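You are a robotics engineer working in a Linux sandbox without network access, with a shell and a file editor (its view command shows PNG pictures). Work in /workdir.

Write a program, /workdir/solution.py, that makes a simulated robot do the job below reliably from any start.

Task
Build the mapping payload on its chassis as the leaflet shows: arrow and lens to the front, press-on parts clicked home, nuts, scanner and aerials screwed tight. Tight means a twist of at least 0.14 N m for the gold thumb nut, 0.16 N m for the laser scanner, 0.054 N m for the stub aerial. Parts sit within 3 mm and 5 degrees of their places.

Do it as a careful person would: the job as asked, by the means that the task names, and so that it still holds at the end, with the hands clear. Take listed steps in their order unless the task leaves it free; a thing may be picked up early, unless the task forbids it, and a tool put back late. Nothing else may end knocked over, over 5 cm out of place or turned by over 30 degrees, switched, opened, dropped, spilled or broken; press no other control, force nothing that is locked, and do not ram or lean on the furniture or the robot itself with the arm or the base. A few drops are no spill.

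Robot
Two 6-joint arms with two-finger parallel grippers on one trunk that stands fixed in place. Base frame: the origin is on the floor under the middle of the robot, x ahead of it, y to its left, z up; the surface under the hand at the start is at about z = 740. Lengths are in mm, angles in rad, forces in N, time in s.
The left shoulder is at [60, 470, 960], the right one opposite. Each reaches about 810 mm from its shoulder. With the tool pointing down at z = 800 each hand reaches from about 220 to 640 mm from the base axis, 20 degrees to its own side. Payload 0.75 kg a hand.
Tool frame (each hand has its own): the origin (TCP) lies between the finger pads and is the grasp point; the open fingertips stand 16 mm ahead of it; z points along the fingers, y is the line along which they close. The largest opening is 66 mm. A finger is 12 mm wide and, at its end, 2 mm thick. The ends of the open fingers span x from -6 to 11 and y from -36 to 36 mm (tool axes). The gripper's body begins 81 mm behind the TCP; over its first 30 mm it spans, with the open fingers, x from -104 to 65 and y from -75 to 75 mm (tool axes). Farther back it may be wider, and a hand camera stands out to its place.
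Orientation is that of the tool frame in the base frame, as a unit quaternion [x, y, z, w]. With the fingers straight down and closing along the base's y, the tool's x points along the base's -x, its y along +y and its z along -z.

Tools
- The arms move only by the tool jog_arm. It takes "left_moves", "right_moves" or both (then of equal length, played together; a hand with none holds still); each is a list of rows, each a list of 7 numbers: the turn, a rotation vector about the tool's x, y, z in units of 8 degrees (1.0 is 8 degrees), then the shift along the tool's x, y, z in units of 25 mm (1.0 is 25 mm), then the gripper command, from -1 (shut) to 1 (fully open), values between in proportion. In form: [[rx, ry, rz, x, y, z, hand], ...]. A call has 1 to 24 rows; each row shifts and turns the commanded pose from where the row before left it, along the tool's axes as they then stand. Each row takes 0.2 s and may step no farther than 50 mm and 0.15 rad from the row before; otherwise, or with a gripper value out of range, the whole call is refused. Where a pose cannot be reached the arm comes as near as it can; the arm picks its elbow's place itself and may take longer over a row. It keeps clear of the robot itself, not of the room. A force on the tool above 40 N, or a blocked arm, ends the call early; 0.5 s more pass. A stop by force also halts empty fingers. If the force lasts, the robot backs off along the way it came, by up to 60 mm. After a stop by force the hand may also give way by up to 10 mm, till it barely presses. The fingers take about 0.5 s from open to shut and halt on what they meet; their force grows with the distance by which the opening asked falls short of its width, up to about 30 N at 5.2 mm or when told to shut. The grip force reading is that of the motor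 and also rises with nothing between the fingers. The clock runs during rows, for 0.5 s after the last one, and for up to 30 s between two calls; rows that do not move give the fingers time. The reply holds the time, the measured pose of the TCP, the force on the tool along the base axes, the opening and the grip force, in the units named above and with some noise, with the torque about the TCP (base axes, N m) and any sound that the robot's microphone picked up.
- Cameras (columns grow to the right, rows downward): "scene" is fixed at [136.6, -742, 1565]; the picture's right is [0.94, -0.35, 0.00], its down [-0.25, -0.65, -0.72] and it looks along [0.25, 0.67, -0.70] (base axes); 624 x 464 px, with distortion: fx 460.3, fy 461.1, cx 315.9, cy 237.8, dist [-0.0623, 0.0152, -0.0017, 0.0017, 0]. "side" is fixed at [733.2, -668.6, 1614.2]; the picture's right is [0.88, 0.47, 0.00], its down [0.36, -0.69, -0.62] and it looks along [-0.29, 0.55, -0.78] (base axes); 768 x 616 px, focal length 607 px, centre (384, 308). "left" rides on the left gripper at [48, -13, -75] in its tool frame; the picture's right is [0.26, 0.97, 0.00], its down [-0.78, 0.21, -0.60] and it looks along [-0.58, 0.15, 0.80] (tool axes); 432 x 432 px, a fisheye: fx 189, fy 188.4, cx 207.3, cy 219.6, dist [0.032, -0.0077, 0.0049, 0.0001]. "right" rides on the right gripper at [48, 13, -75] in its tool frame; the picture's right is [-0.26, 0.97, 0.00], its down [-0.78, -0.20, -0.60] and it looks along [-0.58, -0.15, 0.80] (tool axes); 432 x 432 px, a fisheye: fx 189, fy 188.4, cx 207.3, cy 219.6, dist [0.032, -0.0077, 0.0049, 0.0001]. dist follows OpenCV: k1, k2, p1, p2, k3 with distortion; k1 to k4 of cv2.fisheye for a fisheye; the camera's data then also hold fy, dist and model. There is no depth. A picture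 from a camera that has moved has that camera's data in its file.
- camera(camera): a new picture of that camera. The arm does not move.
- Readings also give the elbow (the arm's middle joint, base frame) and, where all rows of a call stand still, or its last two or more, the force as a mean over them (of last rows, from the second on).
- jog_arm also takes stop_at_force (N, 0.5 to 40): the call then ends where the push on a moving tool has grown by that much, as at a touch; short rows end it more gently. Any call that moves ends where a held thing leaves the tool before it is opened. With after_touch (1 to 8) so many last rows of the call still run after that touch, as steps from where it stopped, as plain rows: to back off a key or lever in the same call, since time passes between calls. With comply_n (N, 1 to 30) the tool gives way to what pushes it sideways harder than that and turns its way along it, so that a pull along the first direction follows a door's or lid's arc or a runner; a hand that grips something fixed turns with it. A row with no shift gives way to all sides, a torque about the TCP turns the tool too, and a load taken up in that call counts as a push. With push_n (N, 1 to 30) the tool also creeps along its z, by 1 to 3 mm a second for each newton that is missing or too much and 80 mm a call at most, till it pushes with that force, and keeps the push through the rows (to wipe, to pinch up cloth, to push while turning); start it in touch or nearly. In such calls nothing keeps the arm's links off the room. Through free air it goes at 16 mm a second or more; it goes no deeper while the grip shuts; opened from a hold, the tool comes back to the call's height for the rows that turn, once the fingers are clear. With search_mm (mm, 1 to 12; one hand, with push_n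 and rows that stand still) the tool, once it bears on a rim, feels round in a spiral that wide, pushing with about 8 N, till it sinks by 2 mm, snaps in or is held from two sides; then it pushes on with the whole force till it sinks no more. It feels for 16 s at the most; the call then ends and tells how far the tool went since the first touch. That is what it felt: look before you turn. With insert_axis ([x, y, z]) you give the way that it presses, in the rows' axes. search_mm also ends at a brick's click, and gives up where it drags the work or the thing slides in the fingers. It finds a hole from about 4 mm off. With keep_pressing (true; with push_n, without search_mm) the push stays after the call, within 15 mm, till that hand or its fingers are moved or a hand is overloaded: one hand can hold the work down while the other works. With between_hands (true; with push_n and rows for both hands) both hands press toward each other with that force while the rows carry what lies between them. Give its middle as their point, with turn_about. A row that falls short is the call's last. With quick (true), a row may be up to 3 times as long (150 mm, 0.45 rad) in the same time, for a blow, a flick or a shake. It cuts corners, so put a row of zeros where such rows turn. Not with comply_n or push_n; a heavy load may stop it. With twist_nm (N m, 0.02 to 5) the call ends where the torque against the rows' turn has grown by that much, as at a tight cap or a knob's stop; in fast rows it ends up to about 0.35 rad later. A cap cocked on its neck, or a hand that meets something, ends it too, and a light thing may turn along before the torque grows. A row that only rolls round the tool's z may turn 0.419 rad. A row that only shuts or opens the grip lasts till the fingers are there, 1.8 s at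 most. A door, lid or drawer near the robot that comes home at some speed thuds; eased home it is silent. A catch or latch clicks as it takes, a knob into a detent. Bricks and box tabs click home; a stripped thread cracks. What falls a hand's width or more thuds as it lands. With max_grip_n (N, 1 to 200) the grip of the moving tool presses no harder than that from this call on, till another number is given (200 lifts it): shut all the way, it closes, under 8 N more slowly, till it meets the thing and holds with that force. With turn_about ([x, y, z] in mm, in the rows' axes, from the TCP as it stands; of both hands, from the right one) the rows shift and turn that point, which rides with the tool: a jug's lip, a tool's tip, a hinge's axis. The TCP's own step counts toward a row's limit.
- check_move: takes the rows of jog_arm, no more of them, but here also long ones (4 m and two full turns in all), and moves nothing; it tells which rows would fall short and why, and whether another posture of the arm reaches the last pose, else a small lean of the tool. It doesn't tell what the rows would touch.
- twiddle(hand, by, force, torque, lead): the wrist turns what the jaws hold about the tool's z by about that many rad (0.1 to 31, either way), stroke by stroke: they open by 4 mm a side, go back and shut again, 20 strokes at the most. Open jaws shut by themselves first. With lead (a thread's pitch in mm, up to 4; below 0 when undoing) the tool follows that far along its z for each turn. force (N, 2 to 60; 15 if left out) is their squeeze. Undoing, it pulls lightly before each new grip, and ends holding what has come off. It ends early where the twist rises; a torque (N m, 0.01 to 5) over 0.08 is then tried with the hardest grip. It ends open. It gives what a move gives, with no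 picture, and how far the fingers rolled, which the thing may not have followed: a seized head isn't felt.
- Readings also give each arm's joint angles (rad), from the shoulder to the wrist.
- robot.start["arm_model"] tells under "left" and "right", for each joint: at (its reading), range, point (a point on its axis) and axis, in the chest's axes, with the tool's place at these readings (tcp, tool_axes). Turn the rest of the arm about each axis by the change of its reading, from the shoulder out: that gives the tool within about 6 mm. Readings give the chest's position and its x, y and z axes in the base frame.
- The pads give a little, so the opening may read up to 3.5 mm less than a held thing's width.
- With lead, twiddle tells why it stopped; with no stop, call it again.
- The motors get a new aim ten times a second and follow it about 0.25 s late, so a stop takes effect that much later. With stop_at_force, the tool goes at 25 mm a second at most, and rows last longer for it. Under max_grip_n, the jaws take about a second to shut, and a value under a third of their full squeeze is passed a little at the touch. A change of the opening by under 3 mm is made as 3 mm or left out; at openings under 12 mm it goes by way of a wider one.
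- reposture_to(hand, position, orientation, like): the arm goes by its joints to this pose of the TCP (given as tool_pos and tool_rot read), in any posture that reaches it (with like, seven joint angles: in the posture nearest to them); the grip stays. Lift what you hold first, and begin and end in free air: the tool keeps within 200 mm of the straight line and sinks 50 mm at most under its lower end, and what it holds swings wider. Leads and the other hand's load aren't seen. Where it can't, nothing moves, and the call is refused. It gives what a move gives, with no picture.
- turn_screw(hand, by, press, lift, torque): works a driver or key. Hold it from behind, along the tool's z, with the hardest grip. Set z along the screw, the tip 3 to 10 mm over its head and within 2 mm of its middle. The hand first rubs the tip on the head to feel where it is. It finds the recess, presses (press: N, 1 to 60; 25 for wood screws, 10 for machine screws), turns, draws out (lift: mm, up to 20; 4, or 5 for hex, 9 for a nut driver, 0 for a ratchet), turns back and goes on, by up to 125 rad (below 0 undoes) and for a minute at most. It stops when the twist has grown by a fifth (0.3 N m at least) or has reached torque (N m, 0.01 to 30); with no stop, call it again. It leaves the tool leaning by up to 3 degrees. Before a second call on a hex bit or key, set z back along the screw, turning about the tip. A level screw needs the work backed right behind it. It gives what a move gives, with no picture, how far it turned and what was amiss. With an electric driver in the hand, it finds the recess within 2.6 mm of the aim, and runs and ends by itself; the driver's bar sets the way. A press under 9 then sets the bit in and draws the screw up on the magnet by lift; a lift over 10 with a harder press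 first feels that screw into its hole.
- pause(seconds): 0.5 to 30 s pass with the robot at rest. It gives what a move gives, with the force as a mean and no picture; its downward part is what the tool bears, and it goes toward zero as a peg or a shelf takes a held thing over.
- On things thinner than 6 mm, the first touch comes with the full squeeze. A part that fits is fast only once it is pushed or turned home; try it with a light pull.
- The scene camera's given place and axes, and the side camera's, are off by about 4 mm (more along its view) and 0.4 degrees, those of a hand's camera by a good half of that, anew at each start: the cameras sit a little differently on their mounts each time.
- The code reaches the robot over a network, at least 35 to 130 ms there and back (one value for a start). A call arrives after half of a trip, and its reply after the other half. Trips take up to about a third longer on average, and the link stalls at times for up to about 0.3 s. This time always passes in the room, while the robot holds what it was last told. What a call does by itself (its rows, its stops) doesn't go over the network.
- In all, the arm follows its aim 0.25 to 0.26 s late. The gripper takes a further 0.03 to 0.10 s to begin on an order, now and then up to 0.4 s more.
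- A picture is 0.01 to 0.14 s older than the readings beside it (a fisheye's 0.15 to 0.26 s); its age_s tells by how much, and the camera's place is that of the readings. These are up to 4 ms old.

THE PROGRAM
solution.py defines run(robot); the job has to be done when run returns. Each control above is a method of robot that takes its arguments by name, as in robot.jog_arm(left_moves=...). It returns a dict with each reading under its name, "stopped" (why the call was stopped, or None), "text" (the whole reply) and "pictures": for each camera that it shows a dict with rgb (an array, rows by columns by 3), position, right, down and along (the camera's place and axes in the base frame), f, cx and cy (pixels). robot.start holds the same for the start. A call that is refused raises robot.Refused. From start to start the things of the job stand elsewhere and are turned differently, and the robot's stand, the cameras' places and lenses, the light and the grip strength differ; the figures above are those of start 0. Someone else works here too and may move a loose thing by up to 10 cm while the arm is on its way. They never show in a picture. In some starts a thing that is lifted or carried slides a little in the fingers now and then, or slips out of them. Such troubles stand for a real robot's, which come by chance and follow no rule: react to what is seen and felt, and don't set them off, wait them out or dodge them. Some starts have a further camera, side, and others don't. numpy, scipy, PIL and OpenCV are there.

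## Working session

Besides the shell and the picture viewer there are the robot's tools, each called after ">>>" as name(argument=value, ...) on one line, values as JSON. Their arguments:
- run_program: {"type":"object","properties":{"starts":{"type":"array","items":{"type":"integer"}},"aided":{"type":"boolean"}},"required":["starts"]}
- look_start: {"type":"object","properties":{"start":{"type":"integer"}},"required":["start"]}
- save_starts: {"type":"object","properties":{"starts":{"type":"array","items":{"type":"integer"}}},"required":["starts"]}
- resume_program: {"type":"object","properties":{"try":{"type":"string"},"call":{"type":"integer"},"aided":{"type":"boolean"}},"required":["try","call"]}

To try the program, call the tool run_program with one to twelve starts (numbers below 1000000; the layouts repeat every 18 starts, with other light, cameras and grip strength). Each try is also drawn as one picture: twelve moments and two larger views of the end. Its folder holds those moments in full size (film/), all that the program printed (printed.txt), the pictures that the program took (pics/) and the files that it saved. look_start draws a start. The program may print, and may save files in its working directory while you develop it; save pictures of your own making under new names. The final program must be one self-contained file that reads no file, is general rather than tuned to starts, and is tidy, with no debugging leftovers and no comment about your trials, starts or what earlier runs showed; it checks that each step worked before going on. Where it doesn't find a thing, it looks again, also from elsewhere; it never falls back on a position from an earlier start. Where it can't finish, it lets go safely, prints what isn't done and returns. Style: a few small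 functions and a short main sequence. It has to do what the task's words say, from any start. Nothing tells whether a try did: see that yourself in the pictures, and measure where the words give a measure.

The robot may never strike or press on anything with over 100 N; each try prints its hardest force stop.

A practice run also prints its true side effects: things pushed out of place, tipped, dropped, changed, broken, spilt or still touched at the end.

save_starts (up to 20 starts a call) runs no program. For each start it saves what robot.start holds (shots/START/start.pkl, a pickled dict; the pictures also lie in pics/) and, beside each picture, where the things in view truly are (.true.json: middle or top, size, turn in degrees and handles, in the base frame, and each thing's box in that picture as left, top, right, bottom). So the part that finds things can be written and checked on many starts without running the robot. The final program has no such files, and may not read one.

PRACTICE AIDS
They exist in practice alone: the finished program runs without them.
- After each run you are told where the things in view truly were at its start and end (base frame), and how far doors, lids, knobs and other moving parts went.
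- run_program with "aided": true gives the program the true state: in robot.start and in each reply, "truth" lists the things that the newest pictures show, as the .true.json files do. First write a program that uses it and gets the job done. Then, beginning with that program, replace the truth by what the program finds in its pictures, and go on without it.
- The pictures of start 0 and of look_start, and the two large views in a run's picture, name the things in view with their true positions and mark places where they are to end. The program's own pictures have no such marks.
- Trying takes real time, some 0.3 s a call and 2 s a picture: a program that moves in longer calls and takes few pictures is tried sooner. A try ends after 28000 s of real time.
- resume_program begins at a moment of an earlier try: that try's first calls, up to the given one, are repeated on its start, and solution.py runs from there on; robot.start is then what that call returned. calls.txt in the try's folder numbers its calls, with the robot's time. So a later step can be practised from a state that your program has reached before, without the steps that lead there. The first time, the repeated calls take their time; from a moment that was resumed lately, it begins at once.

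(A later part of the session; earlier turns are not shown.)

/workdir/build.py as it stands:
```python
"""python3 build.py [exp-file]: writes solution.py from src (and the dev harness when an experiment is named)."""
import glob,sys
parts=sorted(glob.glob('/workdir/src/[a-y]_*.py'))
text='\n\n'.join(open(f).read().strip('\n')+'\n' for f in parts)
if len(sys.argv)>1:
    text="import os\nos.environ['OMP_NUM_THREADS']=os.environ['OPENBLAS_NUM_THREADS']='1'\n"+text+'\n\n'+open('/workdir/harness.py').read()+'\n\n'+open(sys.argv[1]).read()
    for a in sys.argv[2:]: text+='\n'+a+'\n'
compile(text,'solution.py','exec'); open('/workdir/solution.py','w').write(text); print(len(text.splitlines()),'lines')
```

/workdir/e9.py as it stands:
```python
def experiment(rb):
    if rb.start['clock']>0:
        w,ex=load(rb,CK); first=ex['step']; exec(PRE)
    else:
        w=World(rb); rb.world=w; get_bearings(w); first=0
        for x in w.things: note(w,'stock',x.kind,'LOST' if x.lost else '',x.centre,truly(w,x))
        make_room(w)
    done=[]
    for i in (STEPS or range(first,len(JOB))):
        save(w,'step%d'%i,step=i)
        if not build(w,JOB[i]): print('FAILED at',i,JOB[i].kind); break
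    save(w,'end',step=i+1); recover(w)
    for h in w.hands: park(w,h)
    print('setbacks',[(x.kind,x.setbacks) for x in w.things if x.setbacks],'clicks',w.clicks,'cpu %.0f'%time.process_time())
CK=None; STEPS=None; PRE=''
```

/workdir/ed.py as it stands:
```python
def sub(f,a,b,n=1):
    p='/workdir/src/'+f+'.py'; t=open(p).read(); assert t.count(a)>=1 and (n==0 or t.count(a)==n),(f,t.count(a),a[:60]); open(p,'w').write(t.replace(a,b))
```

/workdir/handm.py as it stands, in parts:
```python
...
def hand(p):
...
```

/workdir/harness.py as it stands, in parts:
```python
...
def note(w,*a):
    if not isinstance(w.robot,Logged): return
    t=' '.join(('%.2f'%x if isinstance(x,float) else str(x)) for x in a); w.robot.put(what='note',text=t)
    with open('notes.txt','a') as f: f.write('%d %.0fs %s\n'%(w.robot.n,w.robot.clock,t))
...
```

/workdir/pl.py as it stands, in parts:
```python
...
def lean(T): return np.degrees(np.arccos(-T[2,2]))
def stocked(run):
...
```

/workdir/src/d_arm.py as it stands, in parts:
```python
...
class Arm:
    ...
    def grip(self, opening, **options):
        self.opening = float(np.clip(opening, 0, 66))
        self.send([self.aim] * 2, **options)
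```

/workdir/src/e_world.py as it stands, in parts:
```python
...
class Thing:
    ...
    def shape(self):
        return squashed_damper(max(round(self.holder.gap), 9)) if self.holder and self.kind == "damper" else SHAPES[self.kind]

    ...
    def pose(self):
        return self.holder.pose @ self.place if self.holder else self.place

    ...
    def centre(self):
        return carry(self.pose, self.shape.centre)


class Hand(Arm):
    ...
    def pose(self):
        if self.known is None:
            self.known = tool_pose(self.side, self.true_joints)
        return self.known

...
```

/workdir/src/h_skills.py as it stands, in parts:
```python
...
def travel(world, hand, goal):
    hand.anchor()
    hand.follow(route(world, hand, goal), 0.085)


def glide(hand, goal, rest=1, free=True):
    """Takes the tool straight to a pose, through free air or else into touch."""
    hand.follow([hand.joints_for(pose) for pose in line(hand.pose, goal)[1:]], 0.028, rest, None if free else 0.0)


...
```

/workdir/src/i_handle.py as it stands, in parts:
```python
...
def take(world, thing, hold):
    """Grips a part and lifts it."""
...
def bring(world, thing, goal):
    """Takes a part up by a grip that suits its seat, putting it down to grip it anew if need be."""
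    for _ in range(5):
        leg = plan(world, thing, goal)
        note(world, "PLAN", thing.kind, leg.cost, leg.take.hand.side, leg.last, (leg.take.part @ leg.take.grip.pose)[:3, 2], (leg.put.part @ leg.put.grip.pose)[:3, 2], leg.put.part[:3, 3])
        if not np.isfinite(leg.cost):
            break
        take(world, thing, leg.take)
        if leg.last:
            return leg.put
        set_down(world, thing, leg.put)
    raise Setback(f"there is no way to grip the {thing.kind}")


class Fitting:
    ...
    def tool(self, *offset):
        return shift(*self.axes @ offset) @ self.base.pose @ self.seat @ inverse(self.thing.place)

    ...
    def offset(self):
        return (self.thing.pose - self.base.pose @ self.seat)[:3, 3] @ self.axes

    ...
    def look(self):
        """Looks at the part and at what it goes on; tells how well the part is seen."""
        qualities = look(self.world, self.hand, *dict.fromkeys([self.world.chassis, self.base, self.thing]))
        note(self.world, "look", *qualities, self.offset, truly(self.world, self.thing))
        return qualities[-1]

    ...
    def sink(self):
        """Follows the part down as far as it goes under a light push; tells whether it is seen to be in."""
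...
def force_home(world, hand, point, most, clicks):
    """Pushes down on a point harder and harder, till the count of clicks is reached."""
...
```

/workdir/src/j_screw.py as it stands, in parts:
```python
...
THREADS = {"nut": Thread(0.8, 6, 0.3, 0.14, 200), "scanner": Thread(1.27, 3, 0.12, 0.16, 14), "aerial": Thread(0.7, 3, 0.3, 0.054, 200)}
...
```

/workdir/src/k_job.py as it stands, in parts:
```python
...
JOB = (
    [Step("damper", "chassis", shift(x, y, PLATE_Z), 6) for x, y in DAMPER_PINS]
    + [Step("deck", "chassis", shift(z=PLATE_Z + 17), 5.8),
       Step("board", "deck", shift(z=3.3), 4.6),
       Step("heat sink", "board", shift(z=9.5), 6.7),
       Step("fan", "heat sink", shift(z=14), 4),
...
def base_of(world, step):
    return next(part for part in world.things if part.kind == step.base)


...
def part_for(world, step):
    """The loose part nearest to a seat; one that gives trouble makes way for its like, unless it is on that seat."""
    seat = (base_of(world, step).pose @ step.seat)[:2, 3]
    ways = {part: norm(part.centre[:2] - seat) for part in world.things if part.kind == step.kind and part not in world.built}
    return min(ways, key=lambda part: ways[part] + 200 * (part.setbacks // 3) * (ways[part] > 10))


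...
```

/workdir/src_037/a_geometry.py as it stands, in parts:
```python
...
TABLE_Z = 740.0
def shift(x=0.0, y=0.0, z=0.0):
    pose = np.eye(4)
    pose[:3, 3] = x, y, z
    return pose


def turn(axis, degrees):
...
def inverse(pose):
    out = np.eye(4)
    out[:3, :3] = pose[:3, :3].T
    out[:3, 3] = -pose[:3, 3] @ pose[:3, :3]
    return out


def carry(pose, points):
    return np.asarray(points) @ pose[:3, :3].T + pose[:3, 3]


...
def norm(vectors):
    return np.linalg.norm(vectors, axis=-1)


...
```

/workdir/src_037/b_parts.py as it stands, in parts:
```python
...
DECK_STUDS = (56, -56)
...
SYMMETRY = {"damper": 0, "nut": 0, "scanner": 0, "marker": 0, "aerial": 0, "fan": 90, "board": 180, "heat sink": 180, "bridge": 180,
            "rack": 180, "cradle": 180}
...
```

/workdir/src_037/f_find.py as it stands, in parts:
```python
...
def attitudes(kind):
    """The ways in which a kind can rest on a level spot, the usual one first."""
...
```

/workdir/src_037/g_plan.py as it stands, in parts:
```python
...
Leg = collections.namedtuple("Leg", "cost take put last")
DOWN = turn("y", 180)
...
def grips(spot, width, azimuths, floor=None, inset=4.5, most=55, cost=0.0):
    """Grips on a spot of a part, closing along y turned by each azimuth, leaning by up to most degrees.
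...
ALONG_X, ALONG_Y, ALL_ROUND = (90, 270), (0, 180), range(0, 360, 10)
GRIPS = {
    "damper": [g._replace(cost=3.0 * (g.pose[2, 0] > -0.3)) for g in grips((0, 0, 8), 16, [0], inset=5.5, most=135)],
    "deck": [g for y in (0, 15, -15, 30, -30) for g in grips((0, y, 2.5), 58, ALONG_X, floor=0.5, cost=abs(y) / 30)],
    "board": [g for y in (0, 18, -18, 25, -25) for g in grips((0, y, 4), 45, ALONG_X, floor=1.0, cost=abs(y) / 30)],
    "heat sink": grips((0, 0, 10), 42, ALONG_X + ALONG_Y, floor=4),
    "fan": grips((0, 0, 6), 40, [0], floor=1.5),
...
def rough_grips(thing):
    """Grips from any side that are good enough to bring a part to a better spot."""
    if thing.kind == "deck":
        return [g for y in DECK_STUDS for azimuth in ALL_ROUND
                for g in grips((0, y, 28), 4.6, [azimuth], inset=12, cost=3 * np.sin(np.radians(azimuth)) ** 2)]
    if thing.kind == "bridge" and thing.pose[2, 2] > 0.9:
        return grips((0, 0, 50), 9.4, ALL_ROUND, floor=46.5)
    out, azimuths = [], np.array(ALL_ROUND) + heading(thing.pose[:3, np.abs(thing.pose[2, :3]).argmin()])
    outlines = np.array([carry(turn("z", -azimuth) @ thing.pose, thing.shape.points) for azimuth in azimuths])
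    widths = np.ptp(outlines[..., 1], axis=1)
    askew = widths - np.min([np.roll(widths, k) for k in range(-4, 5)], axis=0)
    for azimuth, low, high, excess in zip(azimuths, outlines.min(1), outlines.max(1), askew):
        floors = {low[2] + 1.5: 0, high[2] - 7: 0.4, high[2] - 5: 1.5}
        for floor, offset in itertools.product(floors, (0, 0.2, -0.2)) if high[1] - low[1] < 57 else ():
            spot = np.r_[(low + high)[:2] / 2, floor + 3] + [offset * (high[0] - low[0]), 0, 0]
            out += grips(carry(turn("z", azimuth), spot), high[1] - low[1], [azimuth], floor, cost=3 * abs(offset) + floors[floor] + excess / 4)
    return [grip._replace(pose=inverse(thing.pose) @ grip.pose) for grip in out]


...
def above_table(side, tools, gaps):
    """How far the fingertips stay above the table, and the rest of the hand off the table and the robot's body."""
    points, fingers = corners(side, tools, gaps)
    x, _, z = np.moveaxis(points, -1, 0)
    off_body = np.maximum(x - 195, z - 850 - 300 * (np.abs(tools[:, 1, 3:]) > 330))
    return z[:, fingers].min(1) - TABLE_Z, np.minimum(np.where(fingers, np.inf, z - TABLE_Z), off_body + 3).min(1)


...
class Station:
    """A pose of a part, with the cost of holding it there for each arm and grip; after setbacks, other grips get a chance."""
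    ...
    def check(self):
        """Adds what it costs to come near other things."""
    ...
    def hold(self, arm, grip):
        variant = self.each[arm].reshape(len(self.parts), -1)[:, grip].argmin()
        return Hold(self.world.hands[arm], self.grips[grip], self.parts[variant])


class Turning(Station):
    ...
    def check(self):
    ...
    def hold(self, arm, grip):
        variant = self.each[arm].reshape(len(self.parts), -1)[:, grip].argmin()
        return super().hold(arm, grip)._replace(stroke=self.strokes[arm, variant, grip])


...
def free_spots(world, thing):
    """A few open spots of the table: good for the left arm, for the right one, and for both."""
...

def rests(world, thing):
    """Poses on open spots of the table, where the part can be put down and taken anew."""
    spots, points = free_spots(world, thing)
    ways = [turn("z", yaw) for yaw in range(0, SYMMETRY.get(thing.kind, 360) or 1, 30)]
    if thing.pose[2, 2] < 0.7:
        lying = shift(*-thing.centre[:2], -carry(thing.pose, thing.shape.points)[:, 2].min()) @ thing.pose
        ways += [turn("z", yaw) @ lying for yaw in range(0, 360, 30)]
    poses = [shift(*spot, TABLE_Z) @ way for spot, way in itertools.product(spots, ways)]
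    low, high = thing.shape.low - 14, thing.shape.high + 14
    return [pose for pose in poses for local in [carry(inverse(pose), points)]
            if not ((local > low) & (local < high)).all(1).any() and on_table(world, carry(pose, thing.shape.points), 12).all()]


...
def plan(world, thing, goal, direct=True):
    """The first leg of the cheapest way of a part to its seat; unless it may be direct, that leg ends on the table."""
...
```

```bash
cd /workdir && cat > p40.py <<'E'
from ed import sub
sub('i_handle','''    hand.opening = 0
    travel(world, hand, shift(z=20) @ thing.pose @ grip.pose)
    look(world, hand, thing)
''','''    travel(world, hand, shift(z=85) @ thing.pose @ grip.pose)
    hand.grip(0)
    glide(hand, shift(z=20) @ thing.pose @ grip.pose)
    look(world, hand, thing)
''')
sub('j_screw','''fitting.offset[2] > (3 if firm > 2 else 1.5):
        thing.turns = thread.turns - 1
''','''fitting.offset[2] > (4.2 if firm > 2 else 1.5):
        thing.turns = thread.turns
''')
sub('i_handle','''            glide(self.hand, self.tool(*self.offset[:2], self.rim + 12), rest=0, free=False)
        raise''','''            glide(self.hand, self.tool(*self.offset[:2], self.rim + 12), rest=0, free=False)
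            if self.thing.kind in THREADS and self.offset[2] < self.rim - 1 and self.sink():
                return
        raise''')
E
python3 p40.py; cat > at.py <<'E'
from pl import *
w=stocked(sys.argv[1]); kinds=sys.argv[2:] or list(GRIPS)
for st in JOB:
    base=base_of(w,st); seat=base.pose@st.seat
    x=part_for(w,st)
    if st.kind in kinds:
        kinds.remove(st.kind); g=(Turning if st.kind in THREADS else Station)(w,x,seat,8).check(); spot=free_spots(w,x)[0][0]; out=[]
        for a in attitudes(st.kind):
            cs=[]
            for yaw in (20,110,250):
                x.place=shift(*spot,TABLE_Z)@turn('z',yaw)@a; cs.append('%.0f'%plan(w,x,g).cost)
            out.append('%s:%s'%(np.round(a[2,:3],1),'/'.join(cs)))
        print(st.kind,' '.join(out),flush=True)
    x.place=seat; w.built.append(x)
E
time python3 at.py 032_start18
```

```text
damper [-1.  0.  0.]:4/9/9 [-0.  0.  1.]:3/3/3 [-0.  0. -1.]:inf/inf/inf
deck [0. 0. 1.]:1/1/1 [-0.9  0.  -0.4]:inf/inf/inf [ 0. -1.  0.]:5/1/1 [-0.  0. -1.]:inf/inf/inf [ 0.9  0.  -0.4]:inf/inf/inf [0. 1. 0.]:5/1/1
board [0. 0. 1.]:3/3/3 [-1.  0.  0.]:inf/inf/inf [ 0. -1.  0.]:8/8/4 [ 0.4  0.  -0.9]:inf/inf/inf
heat sink [0. 0. 1.]:2/1/1 [-1.  0.  0.]:5/10/10 [ 0.  -0.9 -0.5]:7/7/7 [-0.  0. -1.]:inf/inf/inf
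fan [0. 0. 1.]:2/2/2 [-1.  0.  0.]:2/7/7 [-0.  0. -1.]:inf/inf/inf
camera [ 0. -1.  0.]:8/7/3 [0. 0. 1.]:4/1/4 [-1.  0.  0.]:5/10/10 [-0.  0. -1.]:inf/inf/inf [1. 0. 0.]:10/10/10 [0. 1. 0.]:10/6/9
motion sensor [0. 0. 1.]:5/5/2 [-1.  0.  0.]:3/7/8 [ 0. -1.  0.]:10/10/6 [-0.  0. -1.]:inf/inf/inf [1. 0. 0.]:10/10/10 [0. 1. 0.]:7/2/7
bridge [0. 0. 1.]:1/1/1 [-0.9  0.   0.4]:inf/inf/inf [ 0.  -1.   0.1]:3/2/1 [-0.  0. -1.]:inf/inf/inf
nut [0. 0. 1.]:5/5/5 [-1.   0.1 -0. ]:9/14/14 [-0.  0. -1.]:inf/inf/inf
scanner [0. 0. 1.]:7/7/7 [-1.  -0.1 -0. ]:11/13/11 [-0.  0. -1.]:inf/inf/inf
drive [-1.  0.  0.]:1/6/6 [0. 0. 1.]:4/2/2 [ 0. -1.  0.]:10/9/5 [-0.  0. -1.]:inf/inf/inf [ 1.  0. -0.]:inf/inf/inf [0. 1. 0.]:10/5/10
marker [0. 0. 1.]:0/0/0 [-0.9  0.1  0.4]:1/6/6 [ 0.1  0.3 -0.9]:inf/inf/inf
aerial [0. 0. 1.]:9/9/9 [-1.   0.3 -0. ]:inf/inf/inf [-0.  0. -1.]:inf/inf/inf
real	1m1.472s
user	1m0.799s
sys	0m0.595s
```

```bash
cd /workdir && cat > p41.py <<'E'
from ed import sub
sub('g_plan','''        return [g for y in DECK_STUDS for azimuth in ALL_ROUND
                for g in grips((0, y, 28), 4.6, [azimuth], inset=12, cost=3 * np.sin(np.radians(azimuth)) ** 2)]
    if thing.kind == "bridge" and thing.pose[2, 2] > 0.9:
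''','''        return [g for y in DECK_STUDS for azimuth in ALL_ROUND
                for g in grips((0, y, 28), 4.6, [azimuth], inset=12, most=55 if thing.pose[2, 2] > 0.7 else 100,
                               cost=3 * np.sin(np.radians(azimuth)) ** 2)]
    if thing.kind == "bridge" and thing.pose[2, 2] > 0.25:
''')
sub('g_plan','''def rests(world, thing):
    """Poses on open spots of the table, where the part can be put down and taken anew."""
    spots, points = free_spots(world, thing)
    ways = [turn("z", yaw) for yaw in range(0, SYMMETRY.get(thing.kind, 360) or 1, 30)]
    if thing.pose[2, 2] < 0.7:
        lying = shift(*-thing.centre[:2], -carry(thing.pose, thing.shape.points)[:, 2].min()) @ thing.pose
        ways += [turn("z", yaw) @ lying for yaw in range(0, 360, 30)]
    poses''','''def rests(world, thing, tilted=None):
    """Poses on open spots of the table, where the part can be put down: upright or as it lies, or else tilted as given."""
    spots, points = free_spots(world, thing)
    ways = [turn("z", yaw) for yaw in range(0, SYMMETRY.get(thing.kind, 360) or 1, 30)] if tilted is None else []
    if tilted is not None or thing.pose[2, 2] < 0.7:
        pose = thing.pose if tilted is None else tilted
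        lying = shift(*-carry(pose, thing.shape.centre)[:2], -carry(pose, thing.shape.points)[:, 2].min()) @ pose
        ways += [turn("z", yaw) @ lying for yaw in range(0, 360, 30)]
    poses''')
open('src/g_plan.py','a').write('''

def righting(world, thing):
    """A leg that turns a fallen part as far towards upright as one grip allows; let go there, it may tip the rest of the way."""
    start, offers = Station(world, thing, thing.pose, 9, rough_grips(thing)).check(), []
    tools = np.array([shift(450) @ turn("y", lean) @ DOWN for lean in np.arange(-60, 61, 2.5)])
    for k in np.flatnonzero(np.isfinite(start.cost.min(0))):
        parts = tools @ inverse(start.grips[k].pose)
        tools[:, 2, 3] += TABLE_Z - (parts[:, 2, :3] @ thing.shape.points.T + parts[:, 2, 3:]).min(1)
        tips, body = above_table("left", tools, np.full(len(tools), min(start.grips[k].width + 12, 66)))
        tilts = np.where((tips > 0.5) & (body > 7), np.arccos(parts[:, 2, 2].clip(-1, 1)), np.inf)
        offers.append((start.cost[:, k] + 6 * tilts.min() + 3 * (tilts.min() > 0.06), k, parts[tilts.argmin()]))
    leg = Leg(np.inf, None, None, False)
    for costs, k, tilted in sorted(offers, key=lambda offer: offer[0].min())[:10]:
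        puts = sorted((Station(world, thing, pose, 12, [start.grips[k]]) for pose in rests(world, thing, tilted)),
                      key=lambda put: (costs + put.cost[:, 0]).min())
        for put, arm in itertools.product([put.check() for put in puts[:2]], range(2)):
            if costs[arm] + put.cost[arm, 0] < leg.cost:
                leg = Leg(costs[arm] + put.cost[arm, 0], start.hold(arm, k), put.hold(arm, 0), False)
    return leg
''')
sub('i_handle','''        leg = plan(world, thing, goal)
        note(world, "PLAN", thing.kind, leg.cost, leg.take.hand.side, leg.last, (leg.take.part @ leg.take.grip.pose)[:3, 2], (leg.put.part @ leg.put.grip.pose)[:3, 2], leg.put.part[:3, 3])
        if not np.isfinite(leg.cost):
            break
''','''        leg = plan(world, thing, goal)
        if not np.isfinite(leg.cost) and thing.pose[2, 2] < 0.9:
            leg = righting(world, thing)
        if not np.isfinite(leg.cost):
            break
        note(world, "PLAN", thing.kind, leg.cost, leg.take.hand.side, leg.last, (leg.take.part @ leg.take.grip.pose)[:3, 2], (leg.put.part @ leg.put.grip.pose)[:3, 2], leg.put.part[:3, 3], leg.put.part[2, 2])
''')
E
python3 p41.py; cat > at.py <<'E'
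from pl import *
w=stocked(sys.argv[1]); kinds=sys.argv[2:] or list(GRIPS)
for st in JOB:
    base=base_of(w,st); seat=base.pose@st.seat
    x=part_for(w,st)
    if st.kind in kinds:
        kinds.remove(st.kind); g=(Turning if st.kind in THREADS else Station)(w,x,seat,8).check(); spot=free_spots(w,x)[0][0]; out=[]; t0=time.time()
        for a in attitudes(st.kind):
            cs=[]
            for yaw in (20,110,250):
                x.place=shift(*spot,TABLE_Z)@turn('z',yaw)@a
                if not np.isfinite(plan(w,x,g).cost):
                    try:
                        leg=righting(w,x); cs.append('%.0f°(%.0f>%.0f)'%(np.degrees(np.arccos(leg.put.part[2,2].clip(-1,1))),lean(leg.take.part@leg.take.grip.pose),lean(leg.put.part@leg.put.grip.pose)) if leg.take else 'inf')
                    except Exception as e: cs.append(repr(e)[:30])
            if cs: out.append('%s:%s'%(np.round(a[2,:3],1),' '.join(cs)))
        print(st.kind,' | '.join(out),'%.0fs'%(time.time()-t0),flush=True)
    x.place=seat; w.built.append(x)
E
python3 build.py e9.py; time python3 at.py 032_start18
```

```text
2449 lines
damper [-0.  0. -1.]:78°(45>58) 78°(45>58) 78°(45>58) 7s
deck [-0.9  0.  -0.4]:15°(44>60) 8°(55>52) 8°(58>52) | [-0.  0. -1.]:inf inf inf | [ 0.9  0.  -0.4]:13°(50>52) 8°(55>52) 13°(50>52) 7s
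board [-1.  0.  0.]:90°(0>33) 90°(5>23) 90°(20>13) | [ 0.4  0.  -0.9]:72°(50>60) 74°(50>57) 72°(50>60) 13s
heat sink [-0.  0. -1.]:75°(45>60) 75°(50>55) 80°(40>60) 9s
fan [-0.  0. -1.]:80°(50>50) 80°(50>50) 80°(40>60) 7s
camera [-0.  0. -1.]:75°(45>60) 78°(45>58) 72°(50>58) 17s
motion sensor [-0.  0. -1.]:82°(40>58) 83°(40>58) 83°(40>58) 14s
bridge [-0.9  0.   0.4]:0°(20>50) 0°(40>45) 0°(40>45) | [-0.  0. -1.]:65°(55>60) 65°(55>60) 65°(55>60) 7s
nut [-0.  0. -1.]:78°(45>58) 78°(45>58) 78°(45>58) 8s
scanner [-0.  0. -1.]:65°(55>60) 65°(55>60) 65°(55>60) 10s
drive [-0.  0. -1.]:70°(50>60) 65°(55>60) 65°(55>60) | [ 1.  0. -0.]:40°(10>60) 10°(55>35) 10°(55>35) 21s
marker [ 0.1  0.3 -0.9]:59°(55>47) 59°(55>47) 80°(55>45) 8s
aerial [-1.   0.3 -0. ]:0°(30>60) 20°(50>40) 40°(10>60) | [-0.  0. -1.]:68°(55>58) 68°(55>58) 68°(55>58) 17s
real	2m26.634s
user	2m23.941s
sys	0m0.849s
```

```bash
cd /workdir && cat > p42.py <<'E'
from ed import sub
sub('g_plan','''    "drive": [g for z in (28, 35) for g in grips((-1.5, 0, z), 34, ALONG_Y, inset=4, most=135)] + grips((0, 0, 35), 12, ALONG_X),
    "aerial": [g for z, width in ((32, 13.5), (48, 10), (58, 9.4), (68, 8.8)) for g in grips((0, 0, z), width, [0], most=60, cost=(z - 32) / 14)],
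''','''    "drive": [g for x, z in ((-1.5, 28), (-1.5, 35), (1.5, 32)) for g in grips((x, 0, z), 34, ALONG_Y, inset=4, most=135, cost=0.3 * (x > 0))]
    + grips((0, 0, 35), 12, ALONG_X),
    "aerial": [g for z, width in ((32, 13.5), (48, 10), (58, 9.4), (68, 8.8)) for g in grips((0, 0, z), width, [0], most=60, cost=(z - 32) / 14)]
    + grips((0, 0, 28), 13.5, [0], inset=2.8, most=60, cost=3),
''')
sub('i_handle','''    """Pushes down on a point harder and harder, till the count of clicks is reached."""
    start = hand.pose
    for force in range(6, most + 1, 3):
        if world.clicks >= clicks or hand.stopped or norm(hand.force) > 33:
            break
''','''    """Pushes down on a point harder and harder, till the count of clicks is reached or the tool slides off."""
    start = hand.pose
    for force in range(6, most + 1, 3):
        if world.clicks >= clicks or hand.stopped or norm(hand.force) > 33 or norm((hand.pose - start)[:3, 3]) > give:
            break
''')
sub('i_handle','def force_home(world, hand, point, most, clicks):','def force_home(world, hand, point, most, clicks, give=9.0):')
sub('k_job','''    force_home(world, hand, thing.pose[:3, 3], 24 if rolling else 15 * clicking, 1)
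''','''    force_home(world, hand, thing.pose[:3, 3], 24 if rolling else 15 * clicking, 1, 2.8 if rolling else 9)
''')
E
python3 p42.py; python3 build.py e9.py "CK='/workdir/runs/040_start92/ck_end.pkl'" "STEPS=[5]" "PRE='[setattr(x,\"setbacks\",1) for x in w.things if x.kind==\"board\"]'"; python3 at.py 032_start18 drive aerial; grep -h "push [0-9]* " runs/040_start*/notes.txt | awk '{gsub(/[\[\]]/," "); if ($7<-4) print}' | head -30
```

```text
2457 lines
drive [-0.  0. -1.]:70°(50>60) 65°(55>60) 65°(55>60) 18s
aerial [-0.  0. -1.]:68°(55>58) 68°(55>58) 68°(55>58) 14s
1357 2059s push 24  -1.27 -1.17 -5.01    2.57  2.24 26.99  0 
1403 2118s push 18   -3.08  -5.6  -14.96   -1.34 -1.4  17.25  0 
1404 2119s push 21  -10.19 -12.23 -35.09   1.28 1.33 2.93  0 
1405 2120s push 24  -12.03 -14.35 -41.28   -0.03 -0.13  2.2   0 
1704 2431s push 24    0.86   5.79 -25.54   13.   -6.33 15.6   0 
```

>>> resume_program(try="040_start92", call=526, aided=true)

```text
start 92: the program ran to its end; ended at 969 s after 126 calls; force stops 0; side effects: none; picture: runs/041_start92/film.png
truly, at the start (base frame, mm): sensor deck middle [559.0, 369.0, 779.0], turned 92.0 degrees; red heat sink middle [270.0, 201.0, 749.0], turned -88.0 degrees; orange motion sensor middle [477.0, 432.0, 750.0], turned 46.0 degrees; blue bridge middle [515.0, -225.0, 767.0], turned -17.0 degrees; blue damper middle [604.0, 188.0, 748.0], turned -56.0 degrees; blue damper middle [316.0, 40.0, 748.0], turned -49.0 degrees; blue damper middle [226.0, 288.0, 748.0], turned -71.0 degrees; blue damper middle [575.0, -96.0, 748.0], turned 69.0 degrees; computer board middle [448.0, 141.0, 748.0], turned -138.0 degrees; small fan middle [473.0, 236.0, 746.0], turned -163.0 degrees; white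 camera middle [384.0, -285.0, 751.0], turned -112.0 degrees; gold thumb nut middle [317.0, -286.0, 746.0], turned -103.0 degrees; gold thumb nut middle [331.0, -359.0, 746.0], turned 157.0 degrees; laser scanner middle [529.0, -458.0, 766.0], turned -96.0 degrees; red data drive middle [240.0, -28.0, 746.0], turned 117.0 degrees; stub aerial middle [472.0, -351.0, 787.0], turned -90.0 degrees
truly, at the end (base frame, mm): sensor deck middle [455.0, -50.0, 814.0], turned -90.0 degrees; red heat sink middle [270.0, 201.0, 749.0], turned -88.0 degrees; orange motion sensor middle [477.0, 432.0, 750.0], turned 46.0 degrees; blue bridge middle [515.0, -225.0, 767.0], turned -17.0 degrees; blue damper middle [474.0, -146.0, 777.0], turned 49.0 degrees; blue damper middle [474.0, 46.0, 777.0], turned 109.0 degrees; blue damper middle [436.0, -146.0, 777.0], turned 150.0 degrees; blue damper middle [436.0, 46.0, 777.0], turned 147.0 degrees; computer board middle [455.0, -50.0, 795.0], turned 90.0 degrees; small fan middle [473.0, 236.0, 746.0], turned -163.0 degrees; white camera middle [384.0, -285.0, 751.0], turned -112.0 degrees; gold thumb nut middle [317.0, -286.0, 746.0], turned -103.0 degrees; gold thumb nut middle [331.0, -359.0, 746.0], turned 157.0 degrees; laser scanner middle [529.0, -458.0, 766.0], turned -96.0 degrees; red data drive middle [240.0, -28.0, 746.0], turned 117.0 degrees; stub aerial middle [472.0, -351.0, 787.0], turned -90.0 degrees
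setbacks [('board', 3)] clicks 1 cpu 21
```

```bash
cd /workdir && cat build.py && cat e9.py && cat harness.py && wc -l src/*.py && ls
```

```text
"""python3 build.py [exp-file]: writes solution.py from src (and the dev harness when an experiment is named)."""
import glob,sys
parts=sorted(glob.glob('/workdir/src/[a-y]_*.py'))
text='\n\n'.join(open(f).read().strip('\n')+'\n' for f in parts)
if len(sys.argv)>1:
    text="import os\nos.environ['OMP_NUM_THREADS']=os.environ['OPENBLAS_NUM_THREADS']='1'\n"+text+'\n\n'+open('/workdir/harness.py').read()+'\n\n'+open(sys.argv[1]).read()
    for a in sys.argv[2:]: text+='\n'+a+'\n'
compile(text,'solution.py','exec'); open('/workdir/solution.py','w').write(text); print(len(text.splitlines()),'lines')
def experiment(rb):
    if rb.start['clock']>0:
        w,ex=load(rb,CK); first=ex['step']; exec(PRE)
    else:
        w=World(rb); rb.world=w; get_bearings(w); first=0
        for x in w.things: note(w,'stock',x.kind,'LOST' if x.lost else '',x.centre,truly(w,x))
        make_room(w)
    done=[]
    for i in (STEPS or range(first,len(JOB))):
        save(w,'step%d'%i,step=i)
        if not build(w,JOB[i]): print('FAILED at',i,JOB[i].kind); break
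    save(w,'end',step=i+1); recover(w)
    for h in w.hands: park(w,h)
    print('setbacks',[(x.kind,x.setbacks) for x in w.things if x.setbacks],'clicks',w.clicks,'cpu %.0f'%time.process_time())
CK=None; STEPS=None; PRE=''
# ---- development harness (logging, checkpoints, truth) ----
import pickle,time,io,traceback
np.set_printoptions(precision=2,suppress=True,linewidth=200)
NAMES={'marker ball':'marker','sensor deck':'deck','red heat sink':'heat sink','orange motion sensor':'motion sensor','blue bridge':'bridge','blue damper':'damper','computer board':'board','small fan':'fan','white camera':'camera','gold thumb nut':'nut','laser scanner':'scanner','red data drive':'drive','stub aerial':'aerial'}
def truth_pose(t):
    k=NAMES[t['name']]; sh=SHAPES[k]; R=turn('z',t['yaw']+90)
    if t['tilt']>80 and k in LYING: R=turn('z',t['yaw']+{'damper':180,'drive':270,'camera':180}[k])@LYING[k]; R[:3,3]=0
    T=shift(*t['centre'])@R@shift(*-sh.centre)
    if k not in('deck','aerial'): T[2,3]=740+(LYING[k][2,3] if t['tilt']>80 and k in LYING else 0)
    return k,T
def listed(t): return t['things'] if isinstance(t,dict) else (t or [])
class Logged:
    def __init__(s,robot,n=0):
        s.robot=robot; s.start=robot.start; s.Refused=robot.Refused; s.n=n; s.f=open('log.pkl','wb'); s.world=None; s.truth=listed(robot.start.get('truth')); s.clock=0
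    def put(s,**k): pickle.dump(dict(n=s.n,**k),s.f); s.f.flush()
    def __getattr__(s,name):
        if name.startswith('_'): raise AttributeError(name)
        def call(**k):
            r=getattr(s.robot,name)(**k); s.n+=1; s.clock=r.get('clock',s.clock)
            if r.get('truth'): s.truth=listed(r['truth'])
            if r.get('heard') or r.get('stopped'): open('notes.txt','a').write('%d %.0fs ** %s %s\n'%(s.n,s.clock,r.get('heard'),(r.get('stopped') or '')[:150]))
            s.put(what=name,args=k,reply={a:b for a,b in r.items() if a!='pictures' or name=='camera'},aims={h.side:h.aim.copy() for h in s.world.hands} if s.world else None)
            return r
        return call
_fit=World.fit
def _logfit(w,pic,thing,*a,**k):
    before=(thing or pic.hand).pose.copy(); cam0=w.camera_pose(pic.hand); w.surprise=-1; q=_fit(w,pic,thing,*a,**k)
    if isinstance(w.robot,Logged) and k.get('learn',True):
        w.robot.put(what='fit',shot=getattr(pic,'shot',None),side=pic.hand.side,kind=thing.kind if thing else 'fingers',q=q,surprise=w.surprise,before=before,cam0=cam0,after=(thing or pic.hand).pose.copy(),cam=w.camera_pose(pic.hand),
            tool=pic.hand.pose.copy(),gap=pic.hand.gap,things=[(t.kind,t.pose.copy()) for t in w.things if not t.lost],index=[t for t in w.things if not t.lost].index(thing) if thing else -1)
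    return q
World.fit=_logfit
_shoot=World.shoot
def _logshoot(w,hand):
    p=_shoot(w,hand); p.shot=w.robot.n; return p
World.shoot=_logshoot
DEG=np.array([1,1,1,57.3,57.3,57.3])
def truly(w,x):
    c=[t for t in getattr(w.robot,'truth',[]) if NAMES.get(t['name'])==x.kind]
    if not c: return ''
    t=min(c,key=lambda t:norm(np.array(t['centre'])-x.centre)); T=truth_pose(t)[1]
    return 'TRUE %s d%s yaw %.0f(%.0f) tilt %.0f(%.0f) foot %.0f'%(np.int32(t['centre']),np.int32((x.centre-t['centre']).round()),t['yaw'],wrapped(np.degrees(difference(T,x.pose)[5]),SYMMETRY.get(x.kind,360) or 360),t['tilt'],np.degrees(np.arccos(x.pose[2,2].clip(-1,1))),t['foot_top_z'][0])
def note(w,*a):
    if not isinstance(w.robot,Logged): return
    t=' '.join(('%.2f'%x if isinstance(x,float) else str(x)) for x in a); w.robot.put(what='note',text=t)
    with open('notes.txt','a') as f: f.write('%d %.0fs %s\n'%(w.robot.n,w.robot.clock,t))
class _P(pickle.Pickler):
    def persistent_id(s,o):
        if isinstance(o,Logged): return ('robot',)
        if isinstance(o,Shape):
            for k,v in SHAPES.items():
                if v is o: return ('shape',k)
        if isinstance(o,type) and o.__name__ in('World','Hand','Thing','Shape','Solid','Grip','Hold','Leg'): return ('class',o.__name__)
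def save(w,name,**extra):
    with open('ck_%s.pkl'%name,'wb') as f: _P(f).dump((w.robot.n,w,extra))
    note(w,'CHECKPOINT',name,'call',w.robot.n)
def load(rb,path):
    class U(pickle.Unpickler):
        def persistent_load(s,p): return rb if p[0]=='robot' else SHAPES[p[1]] if p[0]=='shape' else globals()[p[1]]
    n,w,extra=U(open(path,'rb')).load()
    if isinstance(rb,Logged): rb.n=n; rb.world=w
    return w,extra
def run(robot):
    rb=Logged(robot)
    try: experiment(rb)
    except Exception: print(traceback.format_exc()[-700:])
   203 src/a_geometry.py
   160 src/b_parts.py
   195 src/c_camera.py
   188 src/d_arm.py
   281 src/e_world.py
   264 src/f_find.py
   326 src/g_plan.py
   212 src/h_skills.py
   279 src/i_handle.py
    82 src/j_screw.py
   162 src/k_job.py
  2352 total
a1.py
a2.py
a3.py
an0.py
at.py
base0.py
build.py
dev.py
dims
dims_mount_left.npy
dims_mount_right.npy
e1.py
e10.py
e11.py
e12.py
e2.py
e3.py
e4.py
e5.py
e6.py
e7.py
e8.py
e9.py
ed.py
fitall.py
fv.py
g1.py
g2.py
g3.py
g4.py
g5.py
g6.py
g7.py
geo.py
handm.py
harness.py
jl.py
jl2.py
k1.pkl
k1.py
k2.py
lagplot.py
leaf.py
leaf2.py
lg.py
ms.py
nt.sh
p1.py
p2.py
p3.py
p38.py
p39.py
p40.py
p41.py
p42.py
pics
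pl.py
plall.sh
plot.py
pm.py
pv.py
q.py
q2.py
q3.py
q4.py
q5.py
q6.py
q7.py
rep.py
runs
shots
show.py
show1.py
solution.py
src
src_029
src_033
src_037
st.py
start0
sv.py
sv2.py
sv3.py
sv4.py
svall.sh
t1.py
t10.py
t11.py
t12.py
t13.py
t2.py
t3.py
t4.py
t5.py
t6.py
t7.py
t8.py
t9.py
v
wo.py
```

```bash
cd /workdir && cat src/k_job.py
```

```text
# ----------------------------------------------------------------------------
# The job: each part, what it goes on, its seat there, and how far above the seat it meets the rim
# ----------------------------------------------------------------------------

Step = collections.namedtuple("Step", "kind base seat rim")
JOB = (
    [Step("damper", "chassis", shift(x, y, PLATE_Z), 6) for x, y in DAMPER_PINS]
    + [Step("deck", "chassis", shift(z=PLATE_Z + 17), 5.8),
       Step("board", "deck", shift(z=3.3), 4.6),
       Step("heat sink", "board", shift(z=9.5), 6.7),
       Step("fan", "heat sink", shift(z=14), 4),
       Step("camera", "deck", shift(0, -78, 3.3), 4.5),
       Step("motion sensor", "deck", shift(0, 79, 3.3), 4.5),
       Step("bridge", "deck", shift(z=3.3), 58.6)]
    + [Step("nut", "bridge", shift(0, y, 46), 13) for y in DECK_STUDS]
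    + [Step("scanner", "bridge", shift(z=46), 7.5),
       Step("drive", "chassis", shift(-54, 0, PLATE_Z), 11.7)]
    + [Step("marker", "chassis", shift(x, y, PLATE_Z + height), 6) for x, y, height in POSTS]
    + [Step("aerial", "chassis", shift(x, y, PLATE_Z + 3.7), 7.3) for x, y in AERIAL_STUDS])


def misfit(fitting):
    """How far the released part is seen to be off its seat at the worst, sideways and upward."""
    thing, seat = fitting.thing, fitting.base.pose @ fitting.seat
    points = thing.shape.points * ([1, 1, 1] if SYMMETRY.get(thing.kind, 360) else [0, 0, 1])
    misses = carry(thing.pose, points) - carry(seat, points)
    note(fitting.world, "misfit", norm(misses[:, :2]).max(), misses[:, 2].max(), truly(fitting.world, thing))
    return norm(misses[:, :2]).max(), misses[:, 2].max()


def press(fitting):
    """Presses a part that is in its opening home, lets go, and sees to it that it sits."""
    world, thing, hand = fitting.world, fitting.thing, fitting.hand
    clicking, rolling = thing.kind in CLICKING, thing.kind == "marker"
    force_home(world, hand, thing.pose[:3, 3], 24 if rolling else 15 * clicking, 1, 2.8 if rolling else 9)
    if rolling and not fitting.snapped:
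        raise Setback(f"the {thing.kind} does not click")
    let_go(world, hand)
    seen = fitting.look()
    across, up = misfit(fitting)
    if not (clicking and fitting.snapped) and (seen < 0.25 or across > 4.5 or (up > 6 and not clicking)):
        raise Setback(f"the {thing.kind} is not on its seat")
    if clicking and not fitting.snapped:
        push_on(world, thing, 33, 1)
    for part in reversed([part for part in world.built if part.kind in CLICKING]):
        if world.clicks < 0:
            push_on(world, part, 24, 0)
    if clicking and not fitting.snapped:
        raise Setback(f"the {thing.kind} is not yet home")


def in_opening(thing, seat, rim):
    """Whether a part already stands in its opening, the right way round; one that was screwed on is given more doubt."""
    misses = np.array([difference(seat @ variant, thing.pose) for variant in variants(thing.kind)]) / (2.2 if thing.turns > 0.5 else 1)
    return norm(misses[0, :2]) < 3.5 and -3 < misses[0, 2] < min(rim, 9) and norm(misses[:, 3:]).min() < 0.2


def base_of(world, step):
    return next(part for part in world.things if part.kind == step.base)


def install(world, thing, step):
    base = base_of(world, step)
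    locate(world, thing)
    goal = (Turning if step.kind in THREADS else Station)(world, thing, base.pose @ step.seat, 8).check()
    placed = step.kind not in LOOSE_FITS and in_opening(thing, goal.pose, step.rim)
    hold = goal.hold(*lowest(goal.cost)) if placed else bring(world, thing, goal)
    if placed:
        grasp(world, thing, hold, 8)
    fitting = Fitting(world, thing, base, step.seat @ inverse(goal.pose) @ hold.part, step.rim)
    if not placed:
        thing.turns = 0.0
        fitting.enter()
    if step.kind in THREADS:
        screw(fitting, hold)
    else:
        press(fitting)
    world.attach(thing, base, fitting.seat, spread(0.5, 0.6, 0.4, 0.4))
    world.built.append(thing)
    fitting.look()


def recover(world):
    """Frees both hands: what they hold goes back on the table."""
    for hand in world.hands:
        for _ in range(3):
            with contextlib.suppress(Setback):
                if not hand.load and hand.opening == 0 and hand.gap > 1.5:
                    hand.grip(hand.gap + 12, max_grip_n=200)
                if not parked(hand):
                    glide(hand, shift(z=np.clip(950 - hand.pose[2, 3], 0, 70)) @ hand.pose, free=False)
                if hand.load:
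                    look(world, hand, hand.load)
                    put_aside(world, hand)
                break


def seat_on_chassis(kind):
    step = next(step for step in JOB if step.kind == kind)
    return step.seat if step.base == "chassis" else seat_on_chassis(step.base) @ step.seat


def hemmed_in(world, thing):
    """Whether a low part lies behind the chassis, where the hands will not get at it past the payload."""
    x, y, z = carry(inverse(world.chassis.pose), thing.centre)
    return not thing.lost and thing.kind in GRIPS and thing.kind != "damper" and x > 70 and abs(y) < 150 and z < 20


def make_room(world):
    """Brings the parts that are hard to get at behind the chassis to open spots, before the payload makes that worse."""
    for thing in world.things * 2:
        try:
            if hemmed_in(world, thing):
                locate(world, thing)
                leg = plan(world, thing, Station(world, thing, world.chassis.pose @ seat_on_chassis(thing.kind), 8), direct=False)
                note(world, "PLAN room", thing.kind, leg.cost, leg.take.hand.side, (leg.take.part @ leg.take.grip.pose)[:3, 2], leg.put.part[:3, 3])
                if 8 < leg.cost < np.inf:
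                    take(world, thing, leg.take)
                    set_down(world, thing, leg.put)
        except Setback as setback:
            note(world, "SETBACK", setback)
            thing.setbacks += 1
            recover(world)


def part_for(world, step):
    """The loose part nearest to a seat; one that gives trouble makes way for its like, unless it is on that seat."""
    seat = (base_of(world, step).pose @ step.seat)[:2, 3]
    ways = {part: norm(part.centre[:2] - seat) for part in world.things if part.kind == step.kind and part not in world.built}
    return min(ways, key=lambda part: ways[part] + 200 * (part.setbacks // 3) * (ways[part] > 10))


def build(world, step):
    """Builds one part in, with several tries; tells whether that worked."""
    for hand in world.hands:
        hand.clicks = 0
    for _ in range(12):
        thing = part_for(world, step)
        try:
            install(world, thing, step)
            return True
        except Setback as setback:
            note(world, "SETBACK", setback)
            thing.setbacks += 1
            recover(world)
    return False


def run(robot):
    world, left = World(robot), list(JOB)
    try:
        get_bearings(world)
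        make_room(world)
        while left and build(world, left[0]):
            left.pop(0)
    except Setback as setback:
        print(f"Stopped: {setback}.")
    recover(world)
    for hand in world.hands:
        with contextlib.suppress(Setback):
            park(world, hand)
    print("Not built in: " + ", ".join(step.kind for step in left) + "." if left else "The payload is built.")
```

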